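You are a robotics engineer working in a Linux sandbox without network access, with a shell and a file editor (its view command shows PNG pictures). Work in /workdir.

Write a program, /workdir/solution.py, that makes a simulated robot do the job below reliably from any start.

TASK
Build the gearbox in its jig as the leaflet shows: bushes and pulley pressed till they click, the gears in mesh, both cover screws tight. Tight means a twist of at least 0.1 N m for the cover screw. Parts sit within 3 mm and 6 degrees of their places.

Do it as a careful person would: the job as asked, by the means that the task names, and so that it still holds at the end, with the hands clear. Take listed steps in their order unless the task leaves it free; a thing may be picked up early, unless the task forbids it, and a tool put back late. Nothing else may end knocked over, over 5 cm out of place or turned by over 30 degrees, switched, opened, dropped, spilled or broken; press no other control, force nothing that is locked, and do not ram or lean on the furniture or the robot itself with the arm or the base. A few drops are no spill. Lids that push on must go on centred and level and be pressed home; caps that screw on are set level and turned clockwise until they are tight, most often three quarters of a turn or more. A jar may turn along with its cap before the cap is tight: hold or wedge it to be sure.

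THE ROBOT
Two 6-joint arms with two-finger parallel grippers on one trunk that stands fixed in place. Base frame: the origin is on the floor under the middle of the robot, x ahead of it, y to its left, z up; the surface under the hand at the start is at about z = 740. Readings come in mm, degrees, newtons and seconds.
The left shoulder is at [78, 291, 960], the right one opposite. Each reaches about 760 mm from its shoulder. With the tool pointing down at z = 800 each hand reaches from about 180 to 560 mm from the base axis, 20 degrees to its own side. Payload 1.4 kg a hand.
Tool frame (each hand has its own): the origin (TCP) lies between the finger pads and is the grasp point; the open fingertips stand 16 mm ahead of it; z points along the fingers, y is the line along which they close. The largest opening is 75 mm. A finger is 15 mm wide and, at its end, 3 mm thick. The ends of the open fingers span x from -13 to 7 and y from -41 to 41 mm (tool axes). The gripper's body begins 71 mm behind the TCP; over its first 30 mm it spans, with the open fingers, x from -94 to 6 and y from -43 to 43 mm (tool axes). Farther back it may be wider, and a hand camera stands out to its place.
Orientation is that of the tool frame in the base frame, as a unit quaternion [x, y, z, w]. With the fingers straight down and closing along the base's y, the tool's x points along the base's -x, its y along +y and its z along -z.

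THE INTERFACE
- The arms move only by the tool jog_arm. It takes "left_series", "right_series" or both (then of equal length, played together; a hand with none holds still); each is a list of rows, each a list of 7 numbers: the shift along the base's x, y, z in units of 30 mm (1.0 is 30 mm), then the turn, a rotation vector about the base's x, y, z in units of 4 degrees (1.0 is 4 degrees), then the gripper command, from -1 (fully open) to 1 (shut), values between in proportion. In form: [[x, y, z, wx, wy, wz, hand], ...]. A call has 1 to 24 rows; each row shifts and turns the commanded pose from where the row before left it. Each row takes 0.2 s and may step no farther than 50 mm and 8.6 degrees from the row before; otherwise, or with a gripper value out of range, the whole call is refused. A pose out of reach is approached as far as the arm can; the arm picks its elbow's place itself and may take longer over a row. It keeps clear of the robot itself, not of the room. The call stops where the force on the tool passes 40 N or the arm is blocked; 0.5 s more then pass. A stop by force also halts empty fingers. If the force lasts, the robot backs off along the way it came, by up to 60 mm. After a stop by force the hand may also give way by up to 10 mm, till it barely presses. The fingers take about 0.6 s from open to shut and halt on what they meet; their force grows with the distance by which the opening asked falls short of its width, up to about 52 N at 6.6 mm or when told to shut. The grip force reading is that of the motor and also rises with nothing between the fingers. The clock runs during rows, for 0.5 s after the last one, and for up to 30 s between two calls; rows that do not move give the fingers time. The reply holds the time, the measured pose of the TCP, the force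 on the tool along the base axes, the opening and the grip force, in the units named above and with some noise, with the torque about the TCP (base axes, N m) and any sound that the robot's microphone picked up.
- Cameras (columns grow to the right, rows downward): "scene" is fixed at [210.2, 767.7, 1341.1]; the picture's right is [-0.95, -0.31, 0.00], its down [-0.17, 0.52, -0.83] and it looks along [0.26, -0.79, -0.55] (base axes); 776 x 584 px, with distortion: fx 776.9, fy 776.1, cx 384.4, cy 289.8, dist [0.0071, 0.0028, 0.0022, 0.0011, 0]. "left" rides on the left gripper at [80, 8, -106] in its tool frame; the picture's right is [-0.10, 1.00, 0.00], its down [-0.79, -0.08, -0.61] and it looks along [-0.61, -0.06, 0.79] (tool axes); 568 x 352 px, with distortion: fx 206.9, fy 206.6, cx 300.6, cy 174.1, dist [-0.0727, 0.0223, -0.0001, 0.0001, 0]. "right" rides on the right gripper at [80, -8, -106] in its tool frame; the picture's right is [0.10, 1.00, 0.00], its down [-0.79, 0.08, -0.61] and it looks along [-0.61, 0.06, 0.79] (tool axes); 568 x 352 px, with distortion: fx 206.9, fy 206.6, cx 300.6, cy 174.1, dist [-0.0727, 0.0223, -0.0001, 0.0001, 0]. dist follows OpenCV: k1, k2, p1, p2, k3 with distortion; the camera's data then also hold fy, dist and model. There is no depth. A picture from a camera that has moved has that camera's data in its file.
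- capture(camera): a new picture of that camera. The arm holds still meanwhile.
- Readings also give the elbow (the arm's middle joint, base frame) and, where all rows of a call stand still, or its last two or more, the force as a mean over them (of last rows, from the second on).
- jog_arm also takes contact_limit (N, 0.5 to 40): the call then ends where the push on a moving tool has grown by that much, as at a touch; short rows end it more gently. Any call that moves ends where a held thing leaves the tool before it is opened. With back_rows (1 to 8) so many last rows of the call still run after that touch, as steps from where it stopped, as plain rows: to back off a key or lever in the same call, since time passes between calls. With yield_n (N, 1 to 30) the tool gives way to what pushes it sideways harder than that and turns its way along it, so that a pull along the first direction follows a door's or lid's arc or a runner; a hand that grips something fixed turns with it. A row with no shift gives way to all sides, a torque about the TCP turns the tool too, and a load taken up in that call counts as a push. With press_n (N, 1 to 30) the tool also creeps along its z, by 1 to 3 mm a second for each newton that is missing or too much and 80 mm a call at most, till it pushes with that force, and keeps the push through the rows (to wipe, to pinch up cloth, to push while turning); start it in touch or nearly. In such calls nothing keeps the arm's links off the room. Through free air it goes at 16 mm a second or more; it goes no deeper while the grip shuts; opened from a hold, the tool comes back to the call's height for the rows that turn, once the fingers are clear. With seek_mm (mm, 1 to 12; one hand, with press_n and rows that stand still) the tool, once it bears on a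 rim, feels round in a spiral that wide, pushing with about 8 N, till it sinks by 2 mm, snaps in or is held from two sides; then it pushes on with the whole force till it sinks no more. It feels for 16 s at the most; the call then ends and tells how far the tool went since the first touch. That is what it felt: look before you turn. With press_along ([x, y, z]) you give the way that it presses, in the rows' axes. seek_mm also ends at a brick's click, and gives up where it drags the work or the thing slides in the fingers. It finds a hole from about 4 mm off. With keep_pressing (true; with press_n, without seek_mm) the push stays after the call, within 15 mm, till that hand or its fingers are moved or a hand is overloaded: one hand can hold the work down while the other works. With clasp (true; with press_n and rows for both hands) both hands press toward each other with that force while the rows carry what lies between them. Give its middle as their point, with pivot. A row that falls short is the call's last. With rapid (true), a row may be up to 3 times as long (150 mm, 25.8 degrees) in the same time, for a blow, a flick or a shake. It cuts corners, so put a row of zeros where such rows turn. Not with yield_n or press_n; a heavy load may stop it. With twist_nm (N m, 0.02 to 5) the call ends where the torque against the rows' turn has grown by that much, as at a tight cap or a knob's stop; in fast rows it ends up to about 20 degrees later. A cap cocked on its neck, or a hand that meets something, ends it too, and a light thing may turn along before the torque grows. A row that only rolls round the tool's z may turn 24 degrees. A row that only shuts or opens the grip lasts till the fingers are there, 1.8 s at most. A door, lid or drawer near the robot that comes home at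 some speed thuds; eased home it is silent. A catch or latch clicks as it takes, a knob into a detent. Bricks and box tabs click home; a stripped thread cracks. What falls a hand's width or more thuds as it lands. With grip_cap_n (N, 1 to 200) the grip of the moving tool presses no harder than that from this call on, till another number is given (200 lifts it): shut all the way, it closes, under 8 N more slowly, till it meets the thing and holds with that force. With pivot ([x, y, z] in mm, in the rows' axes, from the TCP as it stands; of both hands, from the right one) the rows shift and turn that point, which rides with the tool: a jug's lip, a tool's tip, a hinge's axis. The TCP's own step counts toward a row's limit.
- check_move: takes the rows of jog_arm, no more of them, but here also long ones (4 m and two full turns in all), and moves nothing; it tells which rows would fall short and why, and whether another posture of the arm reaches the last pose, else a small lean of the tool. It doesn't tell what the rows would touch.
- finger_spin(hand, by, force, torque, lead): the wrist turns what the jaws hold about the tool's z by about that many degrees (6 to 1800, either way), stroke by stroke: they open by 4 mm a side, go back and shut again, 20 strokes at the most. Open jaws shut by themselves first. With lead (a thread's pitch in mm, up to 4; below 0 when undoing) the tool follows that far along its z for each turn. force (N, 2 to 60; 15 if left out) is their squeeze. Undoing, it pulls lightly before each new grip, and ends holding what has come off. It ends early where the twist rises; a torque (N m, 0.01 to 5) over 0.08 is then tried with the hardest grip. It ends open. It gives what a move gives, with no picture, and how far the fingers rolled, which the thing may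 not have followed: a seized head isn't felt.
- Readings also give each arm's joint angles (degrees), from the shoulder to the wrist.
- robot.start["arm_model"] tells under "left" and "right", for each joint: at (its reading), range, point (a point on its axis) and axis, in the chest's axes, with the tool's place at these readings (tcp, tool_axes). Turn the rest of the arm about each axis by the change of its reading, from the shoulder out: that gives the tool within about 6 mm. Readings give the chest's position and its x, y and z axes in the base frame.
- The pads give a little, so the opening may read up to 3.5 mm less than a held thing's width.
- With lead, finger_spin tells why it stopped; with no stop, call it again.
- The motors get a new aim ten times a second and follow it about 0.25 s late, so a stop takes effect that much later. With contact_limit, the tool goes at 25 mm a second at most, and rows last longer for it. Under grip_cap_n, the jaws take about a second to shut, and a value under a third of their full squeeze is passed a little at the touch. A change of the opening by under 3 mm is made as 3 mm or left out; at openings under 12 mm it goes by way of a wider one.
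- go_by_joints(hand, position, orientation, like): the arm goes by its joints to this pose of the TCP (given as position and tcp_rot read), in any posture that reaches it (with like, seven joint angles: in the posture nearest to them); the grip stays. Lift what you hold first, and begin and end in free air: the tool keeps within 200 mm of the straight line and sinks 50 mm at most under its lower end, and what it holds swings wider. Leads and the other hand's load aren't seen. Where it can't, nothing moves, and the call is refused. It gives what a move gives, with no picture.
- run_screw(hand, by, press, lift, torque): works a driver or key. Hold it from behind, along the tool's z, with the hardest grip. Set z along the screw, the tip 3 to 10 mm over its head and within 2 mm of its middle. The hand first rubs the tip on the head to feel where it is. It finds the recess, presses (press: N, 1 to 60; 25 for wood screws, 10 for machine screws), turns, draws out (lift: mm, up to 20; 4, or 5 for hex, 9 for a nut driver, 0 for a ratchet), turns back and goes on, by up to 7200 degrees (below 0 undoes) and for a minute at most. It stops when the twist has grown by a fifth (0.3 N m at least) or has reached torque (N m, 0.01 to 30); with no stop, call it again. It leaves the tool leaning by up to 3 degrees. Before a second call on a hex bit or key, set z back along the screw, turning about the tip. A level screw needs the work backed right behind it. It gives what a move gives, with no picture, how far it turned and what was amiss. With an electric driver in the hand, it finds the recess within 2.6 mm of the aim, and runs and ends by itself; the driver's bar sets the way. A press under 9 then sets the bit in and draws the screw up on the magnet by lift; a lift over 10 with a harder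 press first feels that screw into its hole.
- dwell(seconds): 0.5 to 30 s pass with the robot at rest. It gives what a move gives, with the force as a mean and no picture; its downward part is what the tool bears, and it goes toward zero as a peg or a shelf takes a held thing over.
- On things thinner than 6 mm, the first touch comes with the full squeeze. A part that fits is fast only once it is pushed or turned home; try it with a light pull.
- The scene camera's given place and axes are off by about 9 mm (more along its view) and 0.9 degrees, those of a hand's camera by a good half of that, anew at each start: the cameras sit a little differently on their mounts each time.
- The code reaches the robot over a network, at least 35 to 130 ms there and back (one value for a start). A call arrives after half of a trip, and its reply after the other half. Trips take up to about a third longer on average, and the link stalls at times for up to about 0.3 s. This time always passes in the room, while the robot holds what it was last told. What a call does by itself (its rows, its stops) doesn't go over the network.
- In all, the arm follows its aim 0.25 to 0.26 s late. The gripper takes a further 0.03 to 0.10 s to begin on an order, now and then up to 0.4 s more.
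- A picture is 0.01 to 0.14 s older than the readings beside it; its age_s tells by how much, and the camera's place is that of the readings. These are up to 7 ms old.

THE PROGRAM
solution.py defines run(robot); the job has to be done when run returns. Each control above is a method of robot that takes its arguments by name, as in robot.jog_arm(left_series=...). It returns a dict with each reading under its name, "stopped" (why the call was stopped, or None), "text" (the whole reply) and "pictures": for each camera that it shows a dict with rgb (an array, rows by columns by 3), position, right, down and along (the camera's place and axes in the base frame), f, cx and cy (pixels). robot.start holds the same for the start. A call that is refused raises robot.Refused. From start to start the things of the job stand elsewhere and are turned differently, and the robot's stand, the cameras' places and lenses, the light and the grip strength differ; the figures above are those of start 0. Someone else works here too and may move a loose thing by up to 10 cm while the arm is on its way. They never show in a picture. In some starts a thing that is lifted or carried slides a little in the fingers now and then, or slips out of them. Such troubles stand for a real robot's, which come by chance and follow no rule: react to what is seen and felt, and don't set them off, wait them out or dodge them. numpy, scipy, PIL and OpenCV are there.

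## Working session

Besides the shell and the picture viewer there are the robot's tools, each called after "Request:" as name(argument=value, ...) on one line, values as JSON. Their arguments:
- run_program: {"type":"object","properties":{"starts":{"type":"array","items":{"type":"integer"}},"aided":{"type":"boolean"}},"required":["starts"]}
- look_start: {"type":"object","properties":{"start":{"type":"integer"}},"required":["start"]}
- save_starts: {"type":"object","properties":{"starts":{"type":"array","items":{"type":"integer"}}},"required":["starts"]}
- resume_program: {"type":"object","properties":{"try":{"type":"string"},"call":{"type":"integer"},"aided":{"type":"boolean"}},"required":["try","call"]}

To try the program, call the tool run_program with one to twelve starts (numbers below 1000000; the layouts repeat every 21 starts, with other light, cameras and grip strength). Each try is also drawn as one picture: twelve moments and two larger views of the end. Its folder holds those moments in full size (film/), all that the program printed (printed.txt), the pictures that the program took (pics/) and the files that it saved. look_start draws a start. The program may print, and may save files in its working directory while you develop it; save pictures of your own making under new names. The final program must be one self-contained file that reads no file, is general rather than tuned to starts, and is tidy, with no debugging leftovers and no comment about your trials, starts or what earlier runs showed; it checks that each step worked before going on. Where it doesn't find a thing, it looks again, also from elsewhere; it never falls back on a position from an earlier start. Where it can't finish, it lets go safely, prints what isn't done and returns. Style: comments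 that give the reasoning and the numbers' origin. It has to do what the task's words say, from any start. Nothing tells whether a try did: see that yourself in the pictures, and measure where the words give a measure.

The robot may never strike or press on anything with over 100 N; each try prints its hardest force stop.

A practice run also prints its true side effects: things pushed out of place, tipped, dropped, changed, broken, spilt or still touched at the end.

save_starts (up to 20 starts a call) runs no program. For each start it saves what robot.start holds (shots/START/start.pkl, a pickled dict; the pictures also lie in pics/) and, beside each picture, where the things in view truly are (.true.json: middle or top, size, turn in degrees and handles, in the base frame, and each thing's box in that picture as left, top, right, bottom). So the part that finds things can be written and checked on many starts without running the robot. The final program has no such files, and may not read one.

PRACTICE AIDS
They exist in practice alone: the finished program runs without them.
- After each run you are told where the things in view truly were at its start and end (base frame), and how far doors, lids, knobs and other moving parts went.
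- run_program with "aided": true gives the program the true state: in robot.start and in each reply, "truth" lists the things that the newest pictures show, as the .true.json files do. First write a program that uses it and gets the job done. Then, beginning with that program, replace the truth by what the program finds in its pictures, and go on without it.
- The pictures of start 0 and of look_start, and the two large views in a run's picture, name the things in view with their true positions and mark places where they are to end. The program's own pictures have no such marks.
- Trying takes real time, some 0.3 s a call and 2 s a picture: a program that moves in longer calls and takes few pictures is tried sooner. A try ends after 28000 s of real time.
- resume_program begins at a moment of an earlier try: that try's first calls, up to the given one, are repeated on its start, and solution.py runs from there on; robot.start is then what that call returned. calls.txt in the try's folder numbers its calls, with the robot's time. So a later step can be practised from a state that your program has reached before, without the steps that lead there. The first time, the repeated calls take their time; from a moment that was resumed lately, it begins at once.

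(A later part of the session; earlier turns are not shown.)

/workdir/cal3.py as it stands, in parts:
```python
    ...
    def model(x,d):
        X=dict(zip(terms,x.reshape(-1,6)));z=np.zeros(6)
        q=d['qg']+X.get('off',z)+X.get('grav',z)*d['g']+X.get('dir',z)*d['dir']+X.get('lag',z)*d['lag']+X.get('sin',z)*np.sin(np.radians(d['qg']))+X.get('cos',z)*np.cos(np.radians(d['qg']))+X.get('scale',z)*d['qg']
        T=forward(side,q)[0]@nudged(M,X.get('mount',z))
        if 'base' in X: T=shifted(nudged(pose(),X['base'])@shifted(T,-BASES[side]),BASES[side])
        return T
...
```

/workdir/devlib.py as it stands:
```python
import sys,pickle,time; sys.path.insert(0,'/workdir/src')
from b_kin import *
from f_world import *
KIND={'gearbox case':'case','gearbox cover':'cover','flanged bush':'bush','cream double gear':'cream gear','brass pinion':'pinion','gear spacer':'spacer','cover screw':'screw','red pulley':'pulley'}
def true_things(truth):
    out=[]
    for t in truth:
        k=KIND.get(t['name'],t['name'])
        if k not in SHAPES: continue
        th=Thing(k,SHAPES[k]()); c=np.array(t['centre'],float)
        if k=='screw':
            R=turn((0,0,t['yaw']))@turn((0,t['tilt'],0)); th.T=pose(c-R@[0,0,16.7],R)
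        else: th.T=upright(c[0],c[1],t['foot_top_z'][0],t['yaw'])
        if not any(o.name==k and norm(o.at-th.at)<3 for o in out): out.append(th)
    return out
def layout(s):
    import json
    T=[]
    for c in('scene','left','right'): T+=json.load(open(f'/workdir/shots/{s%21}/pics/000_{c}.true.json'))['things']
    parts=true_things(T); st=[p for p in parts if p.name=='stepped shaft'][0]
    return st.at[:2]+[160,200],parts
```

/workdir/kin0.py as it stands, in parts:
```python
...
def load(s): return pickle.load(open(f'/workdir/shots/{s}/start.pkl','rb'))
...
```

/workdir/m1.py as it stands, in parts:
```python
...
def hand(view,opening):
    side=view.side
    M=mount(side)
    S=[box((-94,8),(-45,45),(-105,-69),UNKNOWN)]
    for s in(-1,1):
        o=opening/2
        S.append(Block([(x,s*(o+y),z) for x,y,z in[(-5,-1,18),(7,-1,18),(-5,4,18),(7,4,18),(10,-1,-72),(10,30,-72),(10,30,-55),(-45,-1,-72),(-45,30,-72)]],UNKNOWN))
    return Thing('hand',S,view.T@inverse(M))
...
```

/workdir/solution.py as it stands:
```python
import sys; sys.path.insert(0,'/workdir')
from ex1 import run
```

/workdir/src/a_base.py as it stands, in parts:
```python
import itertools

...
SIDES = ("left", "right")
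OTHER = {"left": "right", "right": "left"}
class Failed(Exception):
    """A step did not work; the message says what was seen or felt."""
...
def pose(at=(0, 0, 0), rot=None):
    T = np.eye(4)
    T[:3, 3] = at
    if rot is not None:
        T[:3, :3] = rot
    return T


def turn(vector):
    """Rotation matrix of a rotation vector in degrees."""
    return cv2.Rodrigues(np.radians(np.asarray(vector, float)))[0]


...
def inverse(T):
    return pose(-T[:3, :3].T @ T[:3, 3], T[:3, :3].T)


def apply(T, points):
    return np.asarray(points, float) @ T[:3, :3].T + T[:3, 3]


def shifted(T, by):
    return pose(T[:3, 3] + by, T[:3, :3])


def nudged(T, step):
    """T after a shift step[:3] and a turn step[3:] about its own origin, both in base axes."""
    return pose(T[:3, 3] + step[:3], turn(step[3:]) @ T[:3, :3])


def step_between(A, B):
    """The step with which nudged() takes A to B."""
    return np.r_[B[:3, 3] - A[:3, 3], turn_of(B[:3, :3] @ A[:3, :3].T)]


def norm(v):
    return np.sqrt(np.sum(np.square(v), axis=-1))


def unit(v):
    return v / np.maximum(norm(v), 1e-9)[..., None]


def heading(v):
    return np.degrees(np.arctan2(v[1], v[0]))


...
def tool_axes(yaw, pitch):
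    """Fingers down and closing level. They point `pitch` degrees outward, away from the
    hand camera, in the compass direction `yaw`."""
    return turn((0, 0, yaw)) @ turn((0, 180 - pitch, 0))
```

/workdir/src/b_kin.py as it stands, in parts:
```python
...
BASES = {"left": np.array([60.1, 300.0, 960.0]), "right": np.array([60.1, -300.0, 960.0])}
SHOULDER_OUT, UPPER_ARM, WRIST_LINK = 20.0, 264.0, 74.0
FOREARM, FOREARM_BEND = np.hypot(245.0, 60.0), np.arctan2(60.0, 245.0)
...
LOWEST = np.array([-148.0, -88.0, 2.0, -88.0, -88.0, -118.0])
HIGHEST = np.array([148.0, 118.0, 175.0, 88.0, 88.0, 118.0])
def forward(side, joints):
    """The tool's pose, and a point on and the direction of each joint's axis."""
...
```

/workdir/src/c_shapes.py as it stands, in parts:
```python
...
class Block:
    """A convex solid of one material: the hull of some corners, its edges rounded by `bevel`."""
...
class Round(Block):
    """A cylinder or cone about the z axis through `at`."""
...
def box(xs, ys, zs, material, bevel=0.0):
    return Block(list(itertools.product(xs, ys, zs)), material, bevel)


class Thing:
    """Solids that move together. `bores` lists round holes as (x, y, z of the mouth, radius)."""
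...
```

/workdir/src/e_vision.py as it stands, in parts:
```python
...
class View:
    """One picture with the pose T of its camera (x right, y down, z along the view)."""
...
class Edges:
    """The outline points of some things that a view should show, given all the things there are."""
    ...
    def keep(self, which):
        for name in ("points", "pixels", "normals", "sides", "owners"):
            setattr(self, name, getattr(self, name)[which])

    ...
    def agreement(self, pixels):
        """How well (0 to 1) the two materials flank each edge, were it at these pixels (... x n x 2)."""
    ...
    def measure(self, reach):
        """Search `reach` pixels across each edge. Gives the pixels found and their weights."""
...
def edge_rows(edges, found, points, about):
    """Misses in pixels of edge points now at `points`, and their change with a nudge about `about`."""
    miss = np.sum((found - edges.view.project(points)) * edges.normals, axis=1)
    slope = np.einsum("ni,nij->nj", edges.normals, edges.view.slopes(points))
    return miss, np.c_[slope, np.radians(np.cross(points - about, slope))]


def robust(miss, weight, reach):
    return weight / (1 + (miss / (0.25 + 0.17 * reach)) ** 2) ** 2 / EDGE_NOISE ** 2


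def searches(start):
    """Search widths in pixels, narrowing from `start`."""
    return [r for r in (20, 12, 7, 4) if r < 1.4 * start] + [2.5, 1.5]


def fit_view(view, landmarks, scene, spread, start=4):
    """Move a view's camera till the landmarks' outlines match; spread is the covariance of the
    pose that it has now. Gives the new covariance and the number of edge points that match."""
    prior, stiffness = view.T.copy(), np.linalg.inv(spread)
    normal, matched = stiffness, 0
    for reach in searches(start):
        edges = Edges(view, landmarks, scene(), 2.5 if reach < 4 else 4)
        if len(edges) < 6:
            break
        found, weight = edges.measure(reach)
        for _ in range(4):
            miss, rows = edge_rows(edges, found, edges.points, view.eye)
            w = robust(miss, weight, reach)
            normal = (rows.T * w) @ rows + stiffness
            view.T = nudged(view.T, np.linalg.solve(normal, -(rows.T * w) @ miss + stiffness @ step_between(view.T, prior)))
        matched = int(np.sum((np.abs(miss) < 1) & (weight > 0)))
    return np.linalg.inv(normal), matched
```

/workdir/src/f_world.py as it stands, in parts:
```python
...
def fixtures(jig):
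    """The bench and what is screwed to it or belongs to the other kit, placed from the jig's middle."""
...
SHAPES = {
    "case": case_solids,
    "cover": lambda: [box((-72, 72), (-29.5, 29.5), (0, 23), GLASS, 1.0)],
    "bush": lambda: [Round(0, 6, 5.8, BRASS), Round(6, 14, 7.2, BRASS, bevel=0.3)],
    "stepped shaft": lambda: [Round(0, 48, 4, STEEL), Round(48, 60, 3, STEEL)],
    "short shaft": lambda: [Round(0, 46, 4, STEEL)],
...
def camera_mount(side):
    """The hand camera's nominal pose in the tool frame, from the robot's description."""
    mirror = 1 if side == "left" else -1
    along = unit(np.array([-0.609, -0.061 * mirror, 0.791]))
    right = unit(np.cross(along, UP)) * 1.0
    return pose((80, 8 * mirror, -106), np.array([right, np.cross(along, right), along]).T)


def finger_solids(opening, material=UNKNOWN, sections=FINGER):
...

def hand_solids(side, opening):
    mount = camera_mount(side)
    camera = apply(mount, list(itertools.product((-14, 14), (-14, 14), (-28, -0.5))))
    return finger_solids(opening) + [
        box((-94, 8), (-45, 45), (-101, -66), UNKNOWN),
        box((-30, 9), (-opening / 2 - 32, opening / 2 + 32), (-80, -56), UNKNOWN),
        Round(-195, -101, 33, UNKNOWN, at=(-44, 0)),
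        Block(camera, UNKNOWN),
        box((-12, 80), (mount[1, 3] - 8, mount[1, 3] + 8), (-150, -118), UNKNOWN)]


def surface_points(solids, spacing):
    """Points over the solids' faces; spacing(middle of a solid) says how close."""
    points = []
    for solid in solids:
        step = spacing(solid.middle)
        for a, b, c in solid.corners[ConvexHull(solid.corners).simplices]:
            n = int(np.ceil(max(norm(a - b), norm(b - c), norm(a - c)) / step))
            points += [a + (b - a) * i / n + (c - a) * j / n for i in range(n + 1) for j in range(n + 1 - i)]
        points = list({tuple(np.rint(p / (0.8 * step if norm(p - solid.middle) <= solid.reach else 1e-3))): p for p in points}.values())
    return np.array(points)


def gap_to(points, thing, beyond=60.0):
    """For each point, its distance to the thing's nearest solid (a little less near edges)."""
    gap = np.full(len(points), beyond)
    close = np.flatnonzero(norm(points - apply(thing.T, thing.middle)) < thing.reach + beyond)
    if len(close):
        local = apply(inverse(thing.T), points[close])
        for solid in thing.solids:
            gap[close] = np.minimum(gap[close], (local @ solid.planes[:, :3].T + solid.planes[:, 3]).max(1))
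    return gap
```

View /workdir/v/a.png

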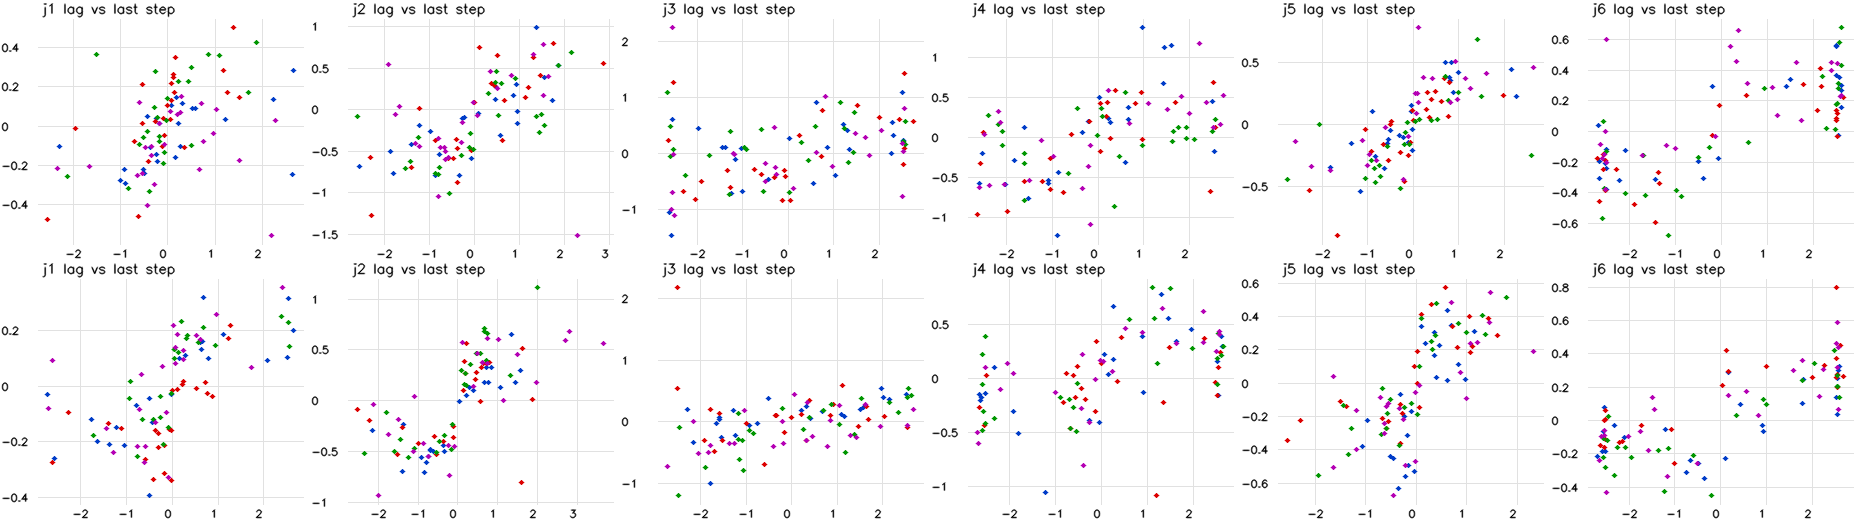

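```bash
cd /workdir; cat > src/g_arm.py <<'E'
from b_kin import *
from f_world import *
# ---------------------------------------------------------------- the arms

def gravity_load(T, points, axes):
    """Torque in N m on each joint, from rough masses (kg) of upper arm, forearm, wrist and gripper."""
    weights = [(2, (points[1] + points[2]) / 2, 1.5), (3, (points[2] + points[3]) / 2, 1.0),
               (4, (points[3] + points[4]) / 2, 0.4), (6, apply(T, (-36, 0, -106)), 1.0)]
    torque = np.zeros(6)
    for carried_by, at, mass in weights:
        arm = at - points[:carried_by]
        torque[:carried_by] += 9.81e-3 * mass * (arm[:, 0] * axes[:carried_by, 1] - arm[:, 1] * axes[:carried_by, 0])
    return torque


class Calibration:
    """What lies between one arm's readings and its true pose, learnt from its camera's pictures.

    The rows are: joint offsets, sag per N m of weight, play in the gears, a nudge of the arm's base
    and a nudge of the camera on its mount. Sag, play and the base's tilt are what this make of arm
    measures on average; the spreads are how much one arm differs from the next."""

    USUAL = np.array([[0, 0.6, 0, 0, 0, 0], [0, 0.04, 0.04, 0.4, 0.85, 0], [0.11, 0.02, 0, 0, 0.06, 0.02],
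                      [0, 0, 0, 0, -1.05, 0], [0, 0, 0, 0, 0, 0]])
    SPREAD = np.array([[0.8, 0.8, 0.9, 3, 2.2, 2.8], [1e-3, 0.02, 0.04, 0.1, 0.3, 1e-3], [0.03, 0.01, 0.02, 0.02, 0.03, 0.02],
                       [12, 6, 5, 0.3, 0.45, 0.5], [4, 4, 5.5, 0.45, 0.45, 0.45]])
    # What stays unexplained from picture to picture, and between a finger's outline and its model.
    SCATTER = np.diag([0.45, 0.45, 0.3, 0.06, 0.06, 0.09]) ** 2
    FINGER_SCATTER = np.diag([0.3, 0.3, 0.3, 0.3, 0.3, 0.3]) ** 2

    def __init__(self, side):
        self.side, self.values = side, self.USUAL.copy()
        self.covariance = np.diag(self.SPREAD.ravel() ** 2)
        self.sightings, self.finger_sightings = [], []

    @property
    def base(self):
        return pose(BASES[self.side] + self.values[3, :3], turn(self.values[3, 3:])) @ pose(-BASES[self.side])

    @property
    def mount(self):
        return nudged(camera_mount(self.side), self.values[4])

    def bends(self, joints, play):
        """The three causes of a joint's error, each per unit of its value."""
        return np.array([np.ones(6), gravity_load(*forward(self.side, joints)), -play])

    def tool(self, joints, play):
        return self.base @ forward(self.side, joints + np.sum(self.values[:3] * self.bends(joints, play), 0))[0]

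    def joints_for(self, T):
        """The joint readings at which the tool truly has the pose T, and their degrees to spare."""
        joints, spare = joints_for(self.side, inverse(self.base) @ T)
        joints = joints - np.sum(self.values[:3] * self.bends(joints, np.zeros(6)), 0)
        return joints, min(spare + 1.5, spare_at(joints))

    def camera(self, joints, play, bends=None):
        """The camera's true pose and its change with each of the thirty values."""
        bends = self.bends(joints, play) if bends is None else bends
        T, points, axes = forward(self.side, joints + np.sum(self.values[:3] * bends, 0))
        base = self.base
        T, points, axes = base @ T, apply(base, points), axes @ base[:3, :3].T
        camera = T @ self.mount
        by_joint = np.c_[np.radians(np.cross(axes, camera[:3, 3] - points)), axes].T
        by_base = np.eye(6)
        by_base[:3, 3:] = np.radians(np.cross(np.eye(3), camera[:3, 3] - points[0])).T
        return camera, np.hstack([by_joint * b for b in bends] + [by_base, np.kron(np.eye(2), T[:3, :3])])

    def expect(self, joints, play):
        """Where the camera should be, with the covariance of that."""
        camera, slopes = self.camera(joints, play)
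        return camera, slopes @ self.covariance @ slopes.T + self.SCATTER

    def saw_bench(self, joints, play, T, stiffness, pull):
        soften = np.linalg.inv(np.eye(6) + stiffness @ self.SCATTER)
        self.sightings.append((joints, self.bends(joints, play), T, soften @ stiffness, soften @ pull))
        # The first pictures are the most varied, the last ones are nearest to the work in hand.
        self.sightings = self.sightings[:24] + self.sightings[24:][-50:]
        self.solve()

    def saw_fingers(self, T, stiffness, pull):
        soften = np.linalg.inv(np.eye(6) + stiffness @ self.FINGER_SCATTER)
        self.finger_sightings.append((T, soften @ stiffness, soften @ pull))
        self.solve()

    def solve(self):
        for _ in range(3 if len(self.sightings) < 12 else 1):
            normal = np.diag(self.SPREAD.ravel() ** -2.0)
            wish = normal @ (self.USUAL - self.values).ravel()
            terms = [(*self.camera(joints, None, bends), *rest) for joints, bends, *rest in self.sightings]
            terms += [(self.mount, np.eye(30)[24:], *seen) for seen in self.finger_sightings]
            for expected, slopes, T, stiffness, pull in terms:
                miss = step_between(expected, T)
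                weight = 1.0 if len(self.sightings) < 8 else 1 / np.sqrt(1 + miss @ stiffness @ miss / 20)
                normal = normal + weight * slopes.T @ stiffness @ slopes
                wish = wish + weight * slopes.T @ (stiffness @ miss + pull)
            self.covariance = np.linalg.inv(normal)
            self.values = self.values + (self.covariance @ wish).reshape(5, 6)


class Arm:
    """One arm: its readings, its true pose, and moves given as true poses."""

    # Degrees by which friction holds each joint behind its command, measured in free air.
    DRAG = np.array([0.13, 0.4, 0.25, 0.3, 0.28, 0.22])

    def __init__(self, robot, side):
        self.robot, self.side = robot, side
        self.calibration = Calibration(side)
        self.joints, self.play = None, np.zeros(6)
        self.held, self.held_at = None, None
        self.note(robot.start)
        self.command, self.grip = self.read.copy(), 1 - self.opening / 37.5

    def note(self, reply):
        self.reply = reply
        reading = lambda name: reply[f"{self.side}_{name}"]
        self.read = pose(reading("position"), Rotation.from_quat(reading("tcp_rot")).as_matrix())
        self.opening, self.force = reading("opening"), np.array(reply.get(f"{self.side}_mean force", reading("force")))
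        self.torque = np.array(reading("ft_torque"))
        joints = joints_for(self.side, self.read)[0]
        if self.joints is not None:
            self.play = np.clip(self.play + (joints - self.joints) / 0.15, -1, 1)
        self.joints = joints
        self.update()

    def update(self):
        self.T = self.calibration.tool(self.joints, self.play)
        if self.held:
            self.held.T = self.T @ self.held_at

    @property
    def at(self):
        return self.T[:3, 3]

    def jog(self, commands, opening=None, rest=0, **options):
        """Send commanded poses, one row each unless it is too long. Gives the last reply."""
        if opening is not None:
            self.grip = 1 - np.clip(opening, 0, 75) / 37.5
        steps, last = [], self.command
        for T in commands:
            step = step_between(last, T)
            count = int(np.ceil(max(norm(step[:3]) / 45, norm(step[3:]) / 8, 1)))
            steps, last = steps + [step / count] * count, T
        steps += [np.zeros(6)] * rest
        for first in range(0, len(steps), 24):
            batch = steps[first:first + 24]
            rows = [[*map(float, step / [30, 30, 30, 4, 4, 4]), float(self.grip)] for step in batch]
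            reply = self.robot.jog_arm(**{f"{self.side}_series": rows}, **options)
            self.note(reply)
            for step in batch:
                self.command = nudged(self.command, step)
            if reply["stopped"] or "out of reach" in reply["text"]:
                self.command = self.read.copy()
                break
        return reply

    def follow(self, path, **options):
        """Run along a row of joint angles, each command led by the joints' drag."""
        commands, last = [], self.joints
        lead = joints_for(self.side, self.command)[0] - self.joints
        for joints in path:
            lead = np.clip(lead + 2 * (joints - last), -self.DRAG, self.DRAG)
            commands.append(forward(self.side, joints + lead)[0])
            last = joints
        return self.jog(commands, **options)

    def line(self, T, speed=60.0, **options):
        """Go straight to the true pose T at up to `speed` mm a second."""
        step = step_between(self.T, T)
        count = int(np.ceil(max(norm(step[:3]), 3 * norm(step[3:]), 0.1) / (0.2 * speed)))
        offset = self.joints - self.calibration.joints_for(self.T)[0]
        path = [self.calibration.joints_for(nudged(self.T, step * (k + 1) / count))[0] + offset for k in range(count)]
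        return self.follow(path, **options)
E
cat >> src/b_kin.py <<'E'


def spare_at(joints):
    """Degrees to spare at these joint angles; the elbow counts from the stretched arm."""
    span = np.sqrt(UPPER_ARM ** 2 + FOREARM ** 2 + 2 * UPPER_ARM * FOREARM * np.cos(np.radians(joints[2]) - FOREARM_BEND))
    return min(np.minimum(joints - LOWEST, HIGHEST - joints).min(), (UPPER_ARM + FOREARM - span) / 1.5)
E
cat > ex2.py <<'E'
from devlib import *
from g_arm import *
def run(robot):
    a=Arm(robot,'left');rng=np.random.default_rng(1);out={}
    def free(T):
        q=a.calibration.joints_for(T)[0];n=int(np.abs(q-a.joints).max()/5)+3;u=np.linspace(0,1,n+1)[1:];u=u*u*(3-2*u)
        a.follow(a.joints+u[:,None]*(q-a.joints))
    def rec(k,T): out.setdefault(k,[]).append(step_between(T,a.T))
    D=a.DRAG.copy()
    for k in range(6):
      for ff in(0,1):
        a.DRAG=D*ff+1e-9
        for speed,cl in((10,None),(25,None),(60,None),(25,8)):
            T=pose((500+rng.uniform(-30,40),60+rng.uniform(-40,40),900),tool_axes(-25+rng.uniform(-20,20),rng.uniform(25,45)))
            free(T);rec((ff,'free'),T)
            T=shifted(T,[0,0,-20]);a.line(T,40);rec((ff,'first'),T)
            T=shifted(T,[0,0,-15]);r=a.line(T,speed,**({'contact_limit':cl} if cl else {}));rec((ff,speed,cl),T)
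            if r['stopped']: print(r['stopped'])
    np.set_printoptions(linewidth=200,suppress=True,precision=2)
    for k,v in out.items(): print(k,np.mean(v,0),np.sqrt(np.mean(np.square(v),0)))
E
sed -i 's/ex1/ex2/' solution.py
```

```text
(no output)
```

Request:
run_program(starts=[0,1], aided=true)

```text
start 0: the program ran to its end; ended at 212 s after 144 calls; force stops 0; side effects: none; picture: runs/009_start0/film.png
truly, at the start (base frame, mm): gearbox case middle [391.0, 157.0, 753.0], turned -94.0 degrees; stepped shaft middle [380.0, -160.0, 774.0], turned -90.0 degrees; short shaft middle [415.0, -160.0, 767.0], turned -90.0 degrees; black shaft middle [450.0, -160.0, 777.0], turned -90.0 degrees; brass pinion middle [394.0, -211.0, 753.0], turned 7.0 degrees; cream double gear middle [415.0, 25.0, 753.0], turned 174.0 degrees; gear spacer middle [403.0, -34.0, 744.0], turned 98.0 degrees; blue gear middle [612.0, -216.0, 748.0], turned -130.0 degrees; gearbox cover middle [556.0, 287.0, 751.0], turned 40.0 degrees; flanged bush middle [338.0, -68.0, 747.0], turned -143.0 degrees; flanged bush middle [347.0, 279.0, 747.0], turned 52.0 degrees; flanged bush middle [534.0, -105.0, 747.0], turned -109.0 degrees; cover screw middle [457.0, 132.0, 744.0], turned 156.0 degrees; cover screw middle [626.0, 36.0, 744.0], turned -154.0 degrees; red pulley middle [584.0, 177.0, 747.0], turned 82.0 degrees; long socket screw middle [384.0, -272.0, 806.0], turned -90.0 degrees
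truly, at the end (base frame, mm): gearbox case middle [391.0, 157.0, 753.0], turned -94.0 degrees; stepped shaft middle [380.0, -160.0, 774.0], turned -90.0 degrees; short shaft middle [415.0, -160.0, 767.0], turned -90.0 degrees; black shaft middle [450.0, -160.0, 777.0], turned -90.0 degrees; brass pinion middle [394.0, -211.0, 753.0], turned 7.0 degrees; cream double gear middle [415.0, 25.0, 753.0], turned 174.0 degrees; gear spacer middle [403.0, -34.0, 744.0], turned 98.0 degrees; blue gear middle [612.0, -216.0, 748.0], turned -130.0 degrees; gearbox cover middle [556.0, 287.0, 751.0], turned 40.0 degrees; flanged bush middle [338.0, -68.0, 747.0], turned -143.0 degrees; flanged bush middle [347.0, 279.0, 747.0], turned 52.0 degrees; flanged bush middle [534.0, -105.0, 747.0], turned -109.0 degrees; cover screw middle [457.0, 132.0, 744.0], turned 156.0 degrees; cover screw middle [626.0, 36.0, 744.0], turned -154.0 degrees; red pulley middle [584.0, 177.0, 747.0], turned 82.0 degrees; red cross screwdriver middle [599.0, -110.0, 797.0], turned -90.0 degrees
(0, 'free') [-0.65  0.66 -2.    0.06  0.03  0.03] [1.5  2.28 4.   0.27 0.45 0.45]
(0, 'first') [-0.16  0.72  2.37 -0.05 -0.26  0.03] [0.8  1.3  2.91 0.16 0.32 0.29]
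(0, 10, None) [ 0.07  0.69  1.64 -0.05 -0.28 -0.01] [0.47 0.85 1.94 0.13 0.29 0.2 ]
(0, 25, None) [ 0.01  1.03  2.53  0.02 -0.28 -0.01] [0.7  1.64 2.84 0.09 0.3  0.25]
(0, 60, None) [-0.48  0.81  1.28 -0.1  -0.09 -0.01] [0.83 1.09 2.63 0.18 0.2  0.2 ]
(0, 25, 8) [-0.58  0.86  2.03 -0.04 -0.29  0.17] [0.86 1.55 2.5  0.18 0.33 0.28]
(1, 'free') [-0.6   0.93 -2.29  0.11  0.04 -0.05] [1.31 1.54 2.67 0.17 0.26 0.19]
(1, 'first') [-1.01  0.92 -2.19  0.1   0.09  0.  ] [1.24 1.35 2.5  0.15 0.18 0.14]
(1, 10, None) [-0.99  0.85 -2.12  0.09  0.1   0.02] [1.08 1.09 2.29 0.16 0.24 0.07]
(1, 25, None) [-1.3   1.1  -2.6   0.09  0.15 -0.05] [1.49 1.38 2.97 0.15 0.17 0.18]
(1, 60, None) [-1.14  1.17 -2.74  0.11  0.04  0.03] [1.55 1.48 2.97 0.16 0.16 0.11]
(1, 25, 8) [-1.19  0.37 -1.96 -0.03  0.05 -0.04] [1.37 1.09 2.18 0.11 0.11 0.18]

start 1: the program ran to its end; ended at 218 s after 144 calls; force stops 0; side effects: none; picture: runs/009_start1/film.png
truly, at the start (base frame, mm): gearbox case middle [411.0, 159.0, 753.0], turned -96.0 degrees; stepped shaft middle [430.0, -210.0, 774.0], turned -90.0 degrees; short shaft middle [465.0, -210.0, 767.0], turned -90.0 degrees; black shaft middle [500.0, -210.0, 777.0], turned -90.0 degrees; brass pinion middle [670.0, -70.0, 753.0], turned 168.0 degrees; cream double gear middle [424.0, -41.0, 753.0], turned -55.0 degrees; gear spacer middle [473.0, 79.0, 744.0], turned -139.0 degrees; blue gear middle [633.0, -266.0, 748.0], turned 18.0 degrees; gearbox cover middle [567.0, 183.0, 751.0], turned -102.0 degrees; flanged bush middle [377.0, -278.0, 747.0], turned -42.0 degrees; flanged bush middle [504.0, -57.0, 747.0], turned 131.0 degrees; flanged bush middle [481.0, 39.0, 747.0], turned -95.0 degrees; cover screw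 middle [537.0, -131.0, 744.0], turned 106.0 degrees; cover screw middle [526.0, 18.0, 744.0], turned -129.0 degrees; red pulley middle [655.0, 160.0, 747.0], turned -33.0 degrees; guide column middle [435.0, -390.0, 794.0], turned -90.0 degrees
truly, at the end (base frame, mm): gearbox case middle [411.0, 159.0, 753.0], turned -96.0 degrees; stepped shaft middle [430.0, -210.0, 774.0], turned -90.0 degrees; short shaft middle [465.0, -210.0, 767.0], turned -90.0 degrees; black shaft middle [500.0, -210.0, 777.0], turned -90.0 degrees; brass pinion middle [670.0, -70.0, 753.0], turned 168.0 degrees; cream double gear middle [424.0, -41.0, 753.0], turned -55.0 degrees; gear spacer middle [473.0, 79.0, 744.0], turned -139.0 degrees; blue gear middle [633.0, -266.0, 748.0], turned 18.0 degrees; gearbox cover middle [567.0, 183.0, 751.0], turned -102.0 degrees; flanged bush middle [377.0, -278.0, 747.0], turned -42.0 degrees; flanged bush middle [504.0, -57.0, 747.0], turned 131.0 degrees; flanged bush middle [481.0, 39.0, 747.0], turned -95.0 degrees; cover screw middle [537.0, -131.0, 744.0], turned 106.0 degrees; cover screw middle [526.0, 18.0, 744.0], turned -129.0 degrees; red pulley middle [655.0, 160.0, 747.0], turned -33.0 degrees; red cross screwdriver middle [649.0, -160.0, 797.0], turned -90.0 degrees
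(0, 'free') [ 0.19  0.53 -0.7   0.06  0.02 -0.1 ] [1.53 2.14 2.91 0.24 0.38 0.43]
(0, 'first') [ 1.14  0.19  4.05 -0.13 -0.34 -0.09] [1.41 1.25 4.16 0.21 0.37 0.34]
(0, 10, None) [ 0.87  0.14  3.62 -0.15 -0.38 -0.13] [0.94 0.76 3.7  0.21 0.42 0.23]
(0, 25, None) [ 1.17  0.37  3.54 -0.08 -0.25 -0.06] [1.23 0.85 3.57 0.14 0.31 0.3 ]
(0, 60, None) [ 0.46 -0.06  3.62 -0.17 -0.32 -0.14] [0.95 0.93 3.67 0.25 0.34 0.28]
(0, 25, 8) [ 1.46  0.8   3.61 -0.03 -0.3   0.1 ] [1.67 1.33 3.66 0.14 0.31 0.15]
(1, 'free') [ 0.33  0.63 -0.89  0.08  0.11 -0.15] [0.94 1.63 1.39 0.19 0.24 0.23]
(1, 'first') [ 0.37  0.26 -0.42 -0.01  0.03 -0.08] [0.98 1.   0.99 0.11 0.17 0.13]
(1, 10, None) [ 0.25  0.18 -0.65  0.03  0.12 -0.02] [0.54 0.66 1.17 0.11 0.16 0.1 ]
(1, 25, None) [ 0.93  0.32  0.43  0.07 -0.05 -0.03] [1.24 1.02 1.15 0.09 0.09 0.11]
(1, 60, None) [ 0.66  0.58 -0.43 -0.01  0.08 -0.03] [1.21 0.88 1.22 0.07 0.17 0.11]
(1, 25, 8) [ 0.23  0.03 -0.24 -0.04 -0.03 -0.16] [0.65 1.09 0.72 0.09 0.12 0.19]
```

```bash
cd /workdir; cat runs/009_start*/printed.txt | cut -c1-200
```

```text
(0, 'free') [-0.65  0.66 -2.    0.06  0.03  0.03] [1.5  2.28 4.   0.27 0.45 0.45]
(0, 'first') [-0.16  0.72  2.37 -0.05 -0.26  0.03] [0.8  1.3  2.91 0.16 0.32 0.29]
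(0, 10, None) [ 0.07  0.69  1.64 -0.05 -0.28 -0.01] [0.47 0.85 1.94 0.13 0.29 0.2 ]
(0, 25, None) [ 0.01  1.03  2.53  0.02 -0.28 -0.01] [0.7  1.64 2.84 0.09 0.3  0.25]
(0, 60, None) [-0.48  0.81  1.28 -0.1  -0.09 -0.01] [0.83 1.09 2.63 0.18 0.2  0.2 ]
(0, 25, 8) [-0.58  0.86  2.03 -0.04 -0.29  0.17] [0.86 1.55 2.5  0.18 0.33 0.28]
(1, 'free') [-0.6   0.93 -2.29  0.11  0.04 -0.05] [1.31 1.54 2.67 0.17 0.26 0.19]
(1, 'first') [-1.01  0.92 -2.19  0.1   0.09  0.  ] [1.24 1.35 2.5  0.15 0.18 0.14]
(1, 10, None) [-0.99  0.85 -2.12  0.09  0.1   0.02] [1.08 1.09 2.29 0.16 0.24 0.07]
(1, 25, None) [-1.3   1.1  -2.6   0.09  0.15 -0.05] [1.49 1.38 2.97 0.15 0.17 0.18]
(1, 60, None) [-1.14  1.17 -2.74  0.11  0.04  0.03] [1.55 1.48 2.97 0.16 0.16 0.11]
(1, 25, 8) [-1.19  0.37 -1.96 -0.03  0.05 -0.04] [1.37 1.09 2.18 0.11 0.11 0.18]
(0, 'free') [ 0.19  0.53 -0.7   0.06  0.02 -0.1 ] [1.53 2.14 2.91 0.24 0.38 0.43]
(0, 'first') [ 1.14  0.19  4.05 -0.13 -0.34 -0.09] [1.41 1.25 4.16 0.21 0.37 0.34]
(0, 10, None) [ 0.87  0.14  3.62 -0.15 -0.38 -0.13] [0.94 0.76 3.7  0.21 0.42 0.23]
(0, 25, None) [ 1.17  0.37  3.54 -0.08 -0.25 -0.06] [1.23 0.85 3.57 0.14 0.31 0.3 ]
(0, 60, None) [ 0.46 -0.06  3.62 -0.17 -0.32 -0.14] [0.95 0.93 3.67 0.25 0.34 0.28]
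(0, 25, 8) [ 1.46  0.8   3.61 -0.03 -0.3   0.1 ] [1.67 1.33 3.66 0.14 0.31 0.15]
(1, 'free') [ 0.33  0.63 -0.89  0.08  0.11 -0.15] [0.94 1.63 1.39 0.19 0.24 0.23]
(1, 'first') [ 0.37  0.26 -0.42 -0.01  0.03 -0.08] [0.98 1.   0.99 0.11 0.17 0.13]
(1, 10, None) [ 0.25  0.18 -0.65  0.03  0.12 -0.02] [0.54 0.66 1.17 0.11 0.16 0.1 ]
(1, 25, None) [ 0.93  0.32  0.43  0.07 -0.05 -0.03] [1.24 1.02 1.15 0.09 0.09 0.11]
(1, 60, None) [ 0.66  0.58 -0.43 -0.01  0.08 -0.03] [1.21 0.88 1.22 0.07 0.17 0.11]
(1, 25, 8) [ 0.23  0.03 -0.24 -0.04 -0.03 -0.16] [0.65 1.09 0.72 0.09 0.12 0.19]
```

```bash
cd /workdir
python - <<'E'
import re
s=open('src/g_arm.py').read()
s=s[:s.index('    def follow(')]+'''    def follow(self, path, learn=0.0, **options):
        """Run along a row of joint angles, each command led by the joints' drag and droop.

        In free air, the share `learn` of the miss at the end is put down to droop."""
        commands, last = [], self.joints
        lead = joints_for(self.side, self.command)[0] - self.joints - self.droop
        for joints in path:
            lead = np.clip(lead + 2 * (joints - last), -self.DRAG, self.DRAG)
            commands.append(forward(self.side, joints + lead + self.droop)[0])
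            last = joints
        reply = self.jog(commands, **options)
        if not reply["stopped"]:
            self.droop = np.clip(self.droop + learn * (last - self.joints), -1.5, 1.5)
        return reply

    def line(self, T, speed=60.0, **options):
        """Go straight to the true pose T at about `speed` mm a second, slower at both ends."""
        step = step_between(self.T, T)
        rows = max(norm(step[:3]), 3 * norm(step[3:]), 0.1) / (0.2 * speed)
        offset = self.joints - self.calibration.joints_for(self.T)[0]
        shares = eased(rows) if speed > 15 else np.linspace(0, 1, int(np.ceil(rows)) + 1)[1:]
        return self.follow([self.calibration.joints_for(nudged(self.T, step * share))[0] + offset * (1 - share)
                            for share in shares], **options)

    def settle(self, T, within=0.6, upward=1.0, tries=4):
        """Creep to T in free air till the miss is `within` mm sideways and `upward` mm in height."""
        for _ in range(tries):
            miss = step_between(self.T, T)
            if norm(miss[:2]) < within and abs(miss[2]) < upward and norm(miss[3:]) < 0.8:
                return
            self.line(T, 10 if norm(miss[:3]) < 6 else 40, learn=0.4)

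    def set_opening(self, opening, **options):
        return self.jog([], opening, rest=3, **options)


def eased(rows):
    """Shares of a way that would take `rows` rows at full speed, starting and ending gently."""
    speeds = np.r_[0.4, 0.8, np.ones(max(0, int(np.ceil(rows - 2.4)))), 0.7, 0.35, 0.15]
    return np.cumsum(speeds) / speeds.sum()
'''
s=s.replace("self.joints, self.play = None, np.zeros(6)","self.joints, self.play, self.droop = None, np.zeros(6), np.zeros(6)")
open('src/g_arm.py','w').write(s)
s=open('src/e_vision.py').read()
s=s[:s.index('def fit_view')]+'''def swing_view(view, landmarks, scene, spread):
    """Turn a view's camera, by up to `spread` degrees each way, to where the landmarks match best."""
    edges = Edges(view, landmarks, scene, 5)
    if len(edges) < 10:
        return
    rows = np.radians(np.cross((edges.points - view.eye)[:, None], view.slopes(edges.points)))
    steps = np.linspace(-spread, spread, 2 * int(np.ceil(spread / 0.7)) + 1)
    turns = np.array(list(itertools.product(steps, repeat=3)))
    turns = turns[norm(turns) <= 1.1 * spread]
    scores = [edges.agreement(edges.pixels - np.einsum("nij,kj->kni", rows, some)).sum(1) for some in np.array_split(turns, 8)]
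    view.T = nudged(view.T, np.r_[0, 0, 0, turns[np.concatenate(scores).argmax()]])


def fit_view(view, landmarks, scene, prior, spread, start=4):
    """Move a view's camera till the landmarks' outlines match. The camera is expected at `prior`
    with the covariance `spread`; scene() lists all things that may hide the landmarks.

    Gives what the picture alone says (a stiffness and a pull at the pose found) and how many
    of how many edge points match."""
    stiffness = np.linalg.inv(spread)
    seen, matched, expected = np.zeros((6, 6)), 0, 0
    for reach in searches(start):
        edges = Edges(view, landmarks, scene(), 2.5 if reach < 4 else 4)
        if len(edges) < 6:
            break
        found, weight = edges.measure(reach)
        for _ in range(4):
            miss, rows = edge_rows(edges, found, edges.points, view.eye)
            w = robust(miss, weight, reach)
            seen = (rows.T * w) @ rows
            view.T = nudged(view.T, np.linalg.solve(seen + stiffness, stiffness @ step_between(view.T, prior) - (rows.T * w) @ miss))
        matched, expected = int(np.sum((np.abs(miss) < 1) & (weight > 0))), len(edges)
    return seen, stiffness @ step_between(prior, view.T), matched, expected
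'''
open('src/e_vision.py','w').write(s)
E
cat > src/h_cell.py <<'E'
from e_vision import *
from g_arm import *
# ---------------------------------------------------------------- the workplace: looking and travelling

class Cell:
    """Both arms and all that is known to stand on the bench."""

    def __init__(self, robot):
        self.robot = robot
        self.arms = {side: Arm(robot, side) for side in SIDES}
        self.fixtures, self.parts = {}, []
        self.skins = {}

    @property
    def things(self):
        return [*self.fixtures.values(), *self.parts]

    def landmarks(self):
        return [self.fixtures[name] for name in ("jig", "rack", "holder")] + [p for p in self.parts if p.sure]

    def scene(self, view):
        """All that a hand camera's view may show, with its own hand where it belongs in the picture."""
        arm = self.arms[view.side]
        tool = view.T @ inverse(arm.calibration.mount)
        if arm.held:
            arm.held.T = tool @ arm.held_at
        return self.things + [Thing("hand", hand_solids(arm.side, arm.opening, False), tool), self.body(self.arms[OTHER[view.side]])]

    def look(self, arm, without=()):
        """Take a picture, find the camera's true pose from it and improve the arm's calibration."""
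        view = View(self.robot.capture(camera=arm.side)["pictures"][arm.side], arm.side)
        prior, spread = arm.calibration.expect(arm.joints, arm.play)
        view.T = prior.copy()
        landmarks = [thing for thing in self.landmarks() if thing not in without and thing is not arm.held]
        doubt = np.sqrt(np.diag(spread))
        doubt = doubt[3:].max() + doubt[:3].max() / 4                   # degrees, for things 230 mm away
        if doubt > 1.2:
            swing_view(view, landmarks, self.scene(view), min(2.2 * doubt, 9))
        stiffness, pull, view.matched, expected = fit_view(view, landmarks, lambda: self.scene(view), prior, spread,
                                                           12 if doubt > 1.2 else 4)
        if view.matched >= max(25, 0.4 * expected):
            arm.calibration.saw_bench(arm.joints, arm.play, view.T, stiffness, pull)
        else:
            view.T, view.matched = prior, 0
        view.surprise = step_between(prior, view.T)
        arm.place(view.T @ inverse(arm.calibration.mount))
        return view

    def body(self, arm):
        """An arm's hand and forearm as a thing to keep clear of."""
        T, points, _ = forward(arm.side, arm.joints)
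        links = apply(inverse(T), np.vstack([np.linspace(points[2], points[3], 4), points[4:5]]))
        return Thing("arm", hand_solids(arm.side, arm.opening) + [box(*[(c - 45, c + 45) for c in p], UNKNOWN) for p in links], arm.T)

    def skin(self, arm, opening):
        """Points on the hand, each with the extra room that it needs: little at the fingertips,
        whose place is known best."""
        key = arm.side, round(opening)
        if key not in self.skins:
            points = surface_points(hand_solids(*key), lambda middle: 4 if middle[2] > -20 else 8 if middle[2] > -55 else 14)
            self.skins[key] = points, np.interp(points[:, 2], (-70, -10), (5, 0))
        return self.skins[key]

    def clearance(self, arm, T, opening, things, carried=None):
        """The least distance from any of the things to the arm with its tool at T, and to the
        points `carried` (in the tool frame)."""
        points, room = self.skin(arm, opening)
        if carried is not None:
            points, room = np.vstack([points, carried]), np.r_[room, np.zeros(len(carried))]
        joints = forward(arm.side, joints_for(arm.side, T)[0])[1]
        links = np.vstack([np.linspace(joints[2], joints[3], 6), joints[4:5]])
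        points, room = np.vstack([apply(T, points), links]), np.r_[room, np.full(len(links), 48.0)]
        return min((gap_to(points, thing, 70) - room).min() for thing in things)

    def route(self, arm, T, opening=None, wanted=12.0):
        """Joint angles along a clear way to T, or None. The joints move in step, and in the
        middle of the way the shoulder lifts and the elbow folds as far as is needed."""
        start, goal = arm.joints, arm.calibration.joints_for(T)[0]
        opening = max(arm.opening, opening or 0)
        things = [thing for thing in self.things if thing is not arm.held] + [self.body(self.arms[OTHER[arm.side]])]
        carried = apply(arm.held_at, arm.held.skin) if arm.held else None
        tool = lambda joints: arm.calibration.tool(joints, arm.play)
        ends = [self.clearance(arm, tool(joints), opening, things, carried) - 1.5 for joints in (start, goal)]
        share = np.linspace(0, 1, 41)
        for lift, fold, steep in ((0, 0, 1), (4, 0, 2), (8, 2, 2), (14, 5, 2), (14, 5, 5), (22, 10, 3), (22, 10, 7), (32, 20, 4), (32, 20, 9)):
            arch = np.minimum(1, steep * np.sin(np.pi * share))[:, None] * [0, -lift, fold, 0, 0, 0]
            onward = np.clip(0.5 + (share - 0.5) * (1 + 0.05 * (steep - 1)), 0, 1)
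            path = start + onward[:, None] * (goal - start) + arch
            poses = [tool(joints) for joints in path]
            steps = np.array([step_between(a, b) for a, b in zip(poses, poses[1:])])
            gone = np.r_[0, np.cumsum(np.maximum(norm(steps[:, :3]), 4.5 * norm(steps[:, 3:])) + 1e-6)]
            along = lambda mm: np.array([np.interp(mm, gone, column) for column in path.T]).T
            checks = np.arange(8, gone[-1], 12)
            needs = np.minimum(wanted, np.minimum(ends[0] + checks / 5, ends[1] + (gone[-1] - checks) / 5))
            if all(spare_at(joints) > 0 and self.clearance(arm, tool(joints), opening, things, carried) > need
                   for joints, need in zip(along(checks), needs)):
                return along(eased(gone[-1] / 32) * gone[-1])
        return None

    def travel(self, arm, T, opening=None):
        path = self.route(arm, T, opening)
        if path is None:
            raise Failed("no clear way for the arm")
        reply = arm.follow(path, learn=0.15, opening=opening)
        if reply["stopped"]:
            raise Failed(f"the {arm.side} arm was stopped on its way: {reply['stopped']}")

    def park(self, arm):
        """Out to the arm's own side, above everything on the bench."""
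        side = 1 if arm.side == "left" else -1
        self.travel(arm, forward(arm.side, np.array([12.0 * side, 0, 95, 72, 0, 0]))[0])
E
python - <<'E'
s=open('/workdir/src/g_arm.py').read()
s=s.replace('''        self.update()

    def update(self):
        self.T = self.calibration.tool(self.joints, self.play)
''','''        self.place(self.calibration.tool(self.joints, self.play))

    def place(self, T):
        self.T = T
''')
open('/workdir/src/g_arm.py','w').write(s)
s=open('/workdir/src/f_world.py').read()
s=s.replace('''def hand_solids(side, opening):
''','''@functools.cache
def hand_solids(side, opening, whole=True):
''').replace('''    return finger_solids(opening) + [
        box((-94, 8), (-45, 45), (-101, -66), UNKNOWN),
        box((-30, 9), (-opening / 2 - 32, opening / 2 + 32), (-80, -56), UNKNOWN),
        Round(-195, -101, 33, UNKNOWN, at=(-44, 0)),
        Block(camera, UNKNOWN),
        box((-12, 80), (mount[1, 3] - 8, mount[1, 3] + 8), (-150, -118), UNKNOWN)]''','''    in_view = finger_solids(opening) + [
        box((-94, 8), (-45, 45), (-101, -66), UNKNOWN),
        box((-30, 9), (-opening / 2 - 32, opening / 2 + 32), (-80, -56), UNKNOWN)]
    behind = [Round(-195, -101, 33, UNKNOWN, at=(-44, 0)), Block(camera, UNKNOWN),
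              box((-12, 80), (mount[1, 3] - 8, mount[1, 3] + 8), (-150, -118), UNKNOWN)]
    return in_view + behind if whole else in_view''')
s=s[:s.index('def surface_points')]+'''def surface_points(solids, spacing):
    """Points over the solids' faces and on all their corners; spacing(middle of a solid) says how close."""
    points = []
    for solid in solids:
        step, some = spacing(solid.middle), []
        for a, b, c in solid.corners[ConvexHull(solid.corners).simplices]:
            n = int(np.ceil(max(norm(a - b), norm(b - c), norm(a - c)) / step))
            i, j = np.triu_indices(n + 1)
            some.append(a + np.outer(i, b - a) / n + np.outer(n - j, c - a) / n)
        some = np.vstack([solid.corners, *some])
        first = np.unique(np.rint(some / (0.8 * step)), axis=0, return_index=True)[1]
        points += [some[first], solid.corners[:8 if len(solid.corners) <= 16 else 0]]
    return np.vstack(points)


def gap_to(points, thing, beyond=60.0):
    """For each point, its distance to the thing's nearest solid (a little less near edges)."""
    gap = np.full(len(points), beyond)
    local = apply(inverse(thing.T), points)
    close = np.flatnonzero(np.maximum(thing.low - local, local - thing.high).max(1) < beyond)
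    if len(close):
        local = local[close]
        gap[close] = np.min([(local @ s.planes[:, :3].T + s.planes[:, 3]).max(1) for s in thing.solids], axis=0)
    return gap


class Part(Thing):
    """A loose part of the kit. It is `sure` while its pose is known well enough to steer by."""

    def __init__(self, name, T):
        super().__init__(name, SHAPES[name](), T)
        self.skin = surface_points(self.solids, lambda middle: 6 if self.reach > 20 else 4)
        self.sure = False
'''
open('/workdir/src/f_world.py','w').write(s)
s=open('/workdir/src/a_base.py').read().replace('import itertools','import functools\nimport itertools');open('/workdir/src/a_base.py','w').write(s)
s=open('/workdir/devlib.py').read().replace('Thing(k,SHAPES[k]())','Part(k,None)');open('/workdir/devlib.py','w').write(s)
E
cat > aid.py <<'E'
from devlib import *
from h_cell import *
np.set_printoptions(linewidth=200,suppress=True,precision=2)
def log(*a):
    with open('log.txt','a') as f: print(*a,file=f)
class Spy:
    """keeps the latest truth, and every picture with readings"""
    def __init__(s,robot): s.r=robot;s.start=robot.start;s.Refused=robot.Refused;s.truth=robot.start.get('truth');s.n=0
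    def __getattr__(s,name):
        def f(**k):
            r=getattr(s.r,name)(**k);s.n+=1
            if r.get('truth'): s.truth=r['truth']
            s.last=r
            return r
        return f
def setup(robot):
    robot=Spy(robot);c=Cell(robot);c.parts=true_things(robot.start['truth'])
    c.jig=[p for p in c.parts if p.name=='stepped shaft'][0].at[:2]+[160,200];c.fixtures=fixtures(c.jig)
    for p in c.parts: p.sure=p.name not in('case','cover','screw','black shaft')
    return c
def cam_pose(side,eye,yaw,pitch):
    R=tool_axes(yaw,pitch);return pose(np.array(eye)-R@camera_mount(side)[:3,3],R)
def calibrate(c,a,keep=None):
    sg=1 if a.side=='left' else -1;rng=np.random.default_rng(2);n=0
    for dy,pitch,d,rel in[(40,-10,230,0),(60,25,220,-50),(0,25,200,50),(20,0,170,-100),(0,40,180,0),(-40,-20,170,40),(0,10,150,0)]:
        tgt=np.array([c.jig[0]-20,c.jig[1]+dy*sg,750]);yaw=heading(tgt-BASES[a.side])+rel*sg
        for dp in(0,8,16,24,32):
            R=tool_axes(yaw,pitch+dp);T=pose(tgt-R@(camera_mount(a.side)[:3,3]+d*unit(np.array([-.25,0,1]))),R)
            if a.calibration.joints_for(T)[1]>3 and c.clearance(a,T,75,c.things)>22 and c.route(a,T,75) is not None: break
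        else: log('skip',rel);continue
        c.travel(a,T,(75,0)[n%2]);n+=1;t=time.process_time();v=c.look(a);log(a.side,'cal',pitch+dp,v.matched,v.surprise,'%.2f'%(time.process_time()-t))
        if keep is not None: keep.append(dict(side=a.side,pic=c.robot.last['pictures'][a.side],T=v.T,opening=a.opening,mount=a.calibration.mount))
    log(a.calibration.values)
E
cat > ex3.py <<'E'
from aid import *
def run(robot):
    c=setup(robot);L,R=c.arms['left'],c.arms['right'];keep=[]
    c.park(R);calibrate(c,L,keep);c.park(L);calibrate(c,R,keep);c.park(R)
    tip=np.array([c.jig[0]-70,c.jig[1]-20,800.])
    for yl,pl,o in[(0,25,0),(-35,20,40),(-20,10,0),(25,30,75)]:
        TL=pose(tip+[0,o/2,0],tool_axes(yl,pl));c.travel(L,TL,o);vl=c.look(L)
        for yr,el,d in[(90,25,85),(60,35,90),(120,30,90),(90,50,100)]:
            look=np.array([np.cos(np.radians(yr))*np.cos(np.radians(el)),np.sin(np.radians(yr))*np.cos(np.radians(el)),-np.sin(np.radians(el))])
            for off,up in[(32,22),(-32,22),(40,15),(-40,15),(40,5),(-40,5)]:
                T=cam_pose('right',tip+[0,0,10]-d*look,yr+off,52-el+up)
                if R.calibration.joints_for(T)[1]>2 and c.clearance(R,T,0,c.things+[Thing('h',hand_solids('left',o),L.T)])>14: break
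            else: log('no',yl,yr);continue
            try:
                body=c.body;c.body=lambda a:Thing('h',hand_solids(a.side,a.opening),a.T)
                c.travel(R,T,0);v=c.look(R)
            except Failed as e: log(e);continue
            log('side',yl,yr,v.matched,v.surprise);keep.append(dict(side='right',pic=c.robot.last['pictures']['right'],T=v.T,opening=0,other=(L.T,L.opening,vl.T)))
        c.park(R)
    pickle.dump(keep,open('log.pkl','wb'))
E
sed -i 's/ex2/ex3/' solution.py
cat > fake.py <<'E'
"""kinematics-only stand-in for the robot, to catch bugs before a run"""
from aid import *
from kin0 import load
class Fake:
    class Refused(Exception): pass
    def __init__(s,n):
        import json
        s.start=load(n);T=[]
        for c in('scene','left','right'): T+=json.load(open(f'/workdir/shots/{n}/pics/000_{c}.true.json'))['things']
        s.start['truth']=T;s.r=dict(s.start);s.r['stopped']=None;s.r['text']=''
    def jog_arm(s,**k):
        for side in SIDES:
            for row in k.get(side+'_series',[]):
                T=nudged(pose(s.r[side+'_position'],Rotation.from_quat(s.r[side+'_tcp_rot']).as_matrix()),np.array(row[:6])*[30,30,30,4,4,4])
                s.r[side+'_position']=T[:3,3];s.r[side+'_tcp_rot']=Rotation.from_matrix(T[:3,:3]).as_quat();s.r[side+'_opening']=37.5*(1-row[6])
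        return dict(s.r)
    def capture(s,camera):
        p=dict(s.start['pictures'][camera]);p['rgb']=p['rgb']*0+80;return dict(pictures={camera:p})
if __name__=='__main__':
    import importlib,os;m=importlib.import_module(sys.argv[1]);os.makedirs('/tmp/f',exist_ok=True);f=Fake(int(sys.argv[2]));os.chdir('/tmp/f');open('log.txt','w');m.run(f)
E
time python fake.py ex3 0; cat /tmp/f/log.txt | cut -c1-100
```

```text
skip 0
skip -50
skip 50
skip -100
skip 0
skip 40
skip 0
[[ 0.    0.6   0.    0.    0.    0.  ]
 [ 0.    0.04  0.04  0.4   0.85  0.  ]
 [ 0.11  0.02  0.    0.    0.06  0.02]
 [ 0.    0.    0.    0.   -1.05  0.  ]
 [ 0.    0.    0.    0.    0.    0.  ]]
skip 0
skip -50
skip 50
skip -100
skip 0
skip 40
skip 0
[[ 0.    0.6   0.    0.    0.    0.  ]
 [ 0.    0.04  0.04  0.4   0.85  0.  ]
 [ 0.11  0.02  0.    0.    0.06  0.02]
 [ 0.    0.    0.    0.   -1.05  0.  ]
 [ 0.    0.    0.    0.    0.    0.  ]]
no 0 90
no 0 60
no 0 120
no 0 90
no -35 90
no -35 60
no -35 120
no -35 90
no -20 90
no -20 60
no -20 120
no -20 90
no 25 90
no 25 60
no 25 120
no 25 90
real	0m5.060s
user	0m4.717s
sys	0m0.370s
```

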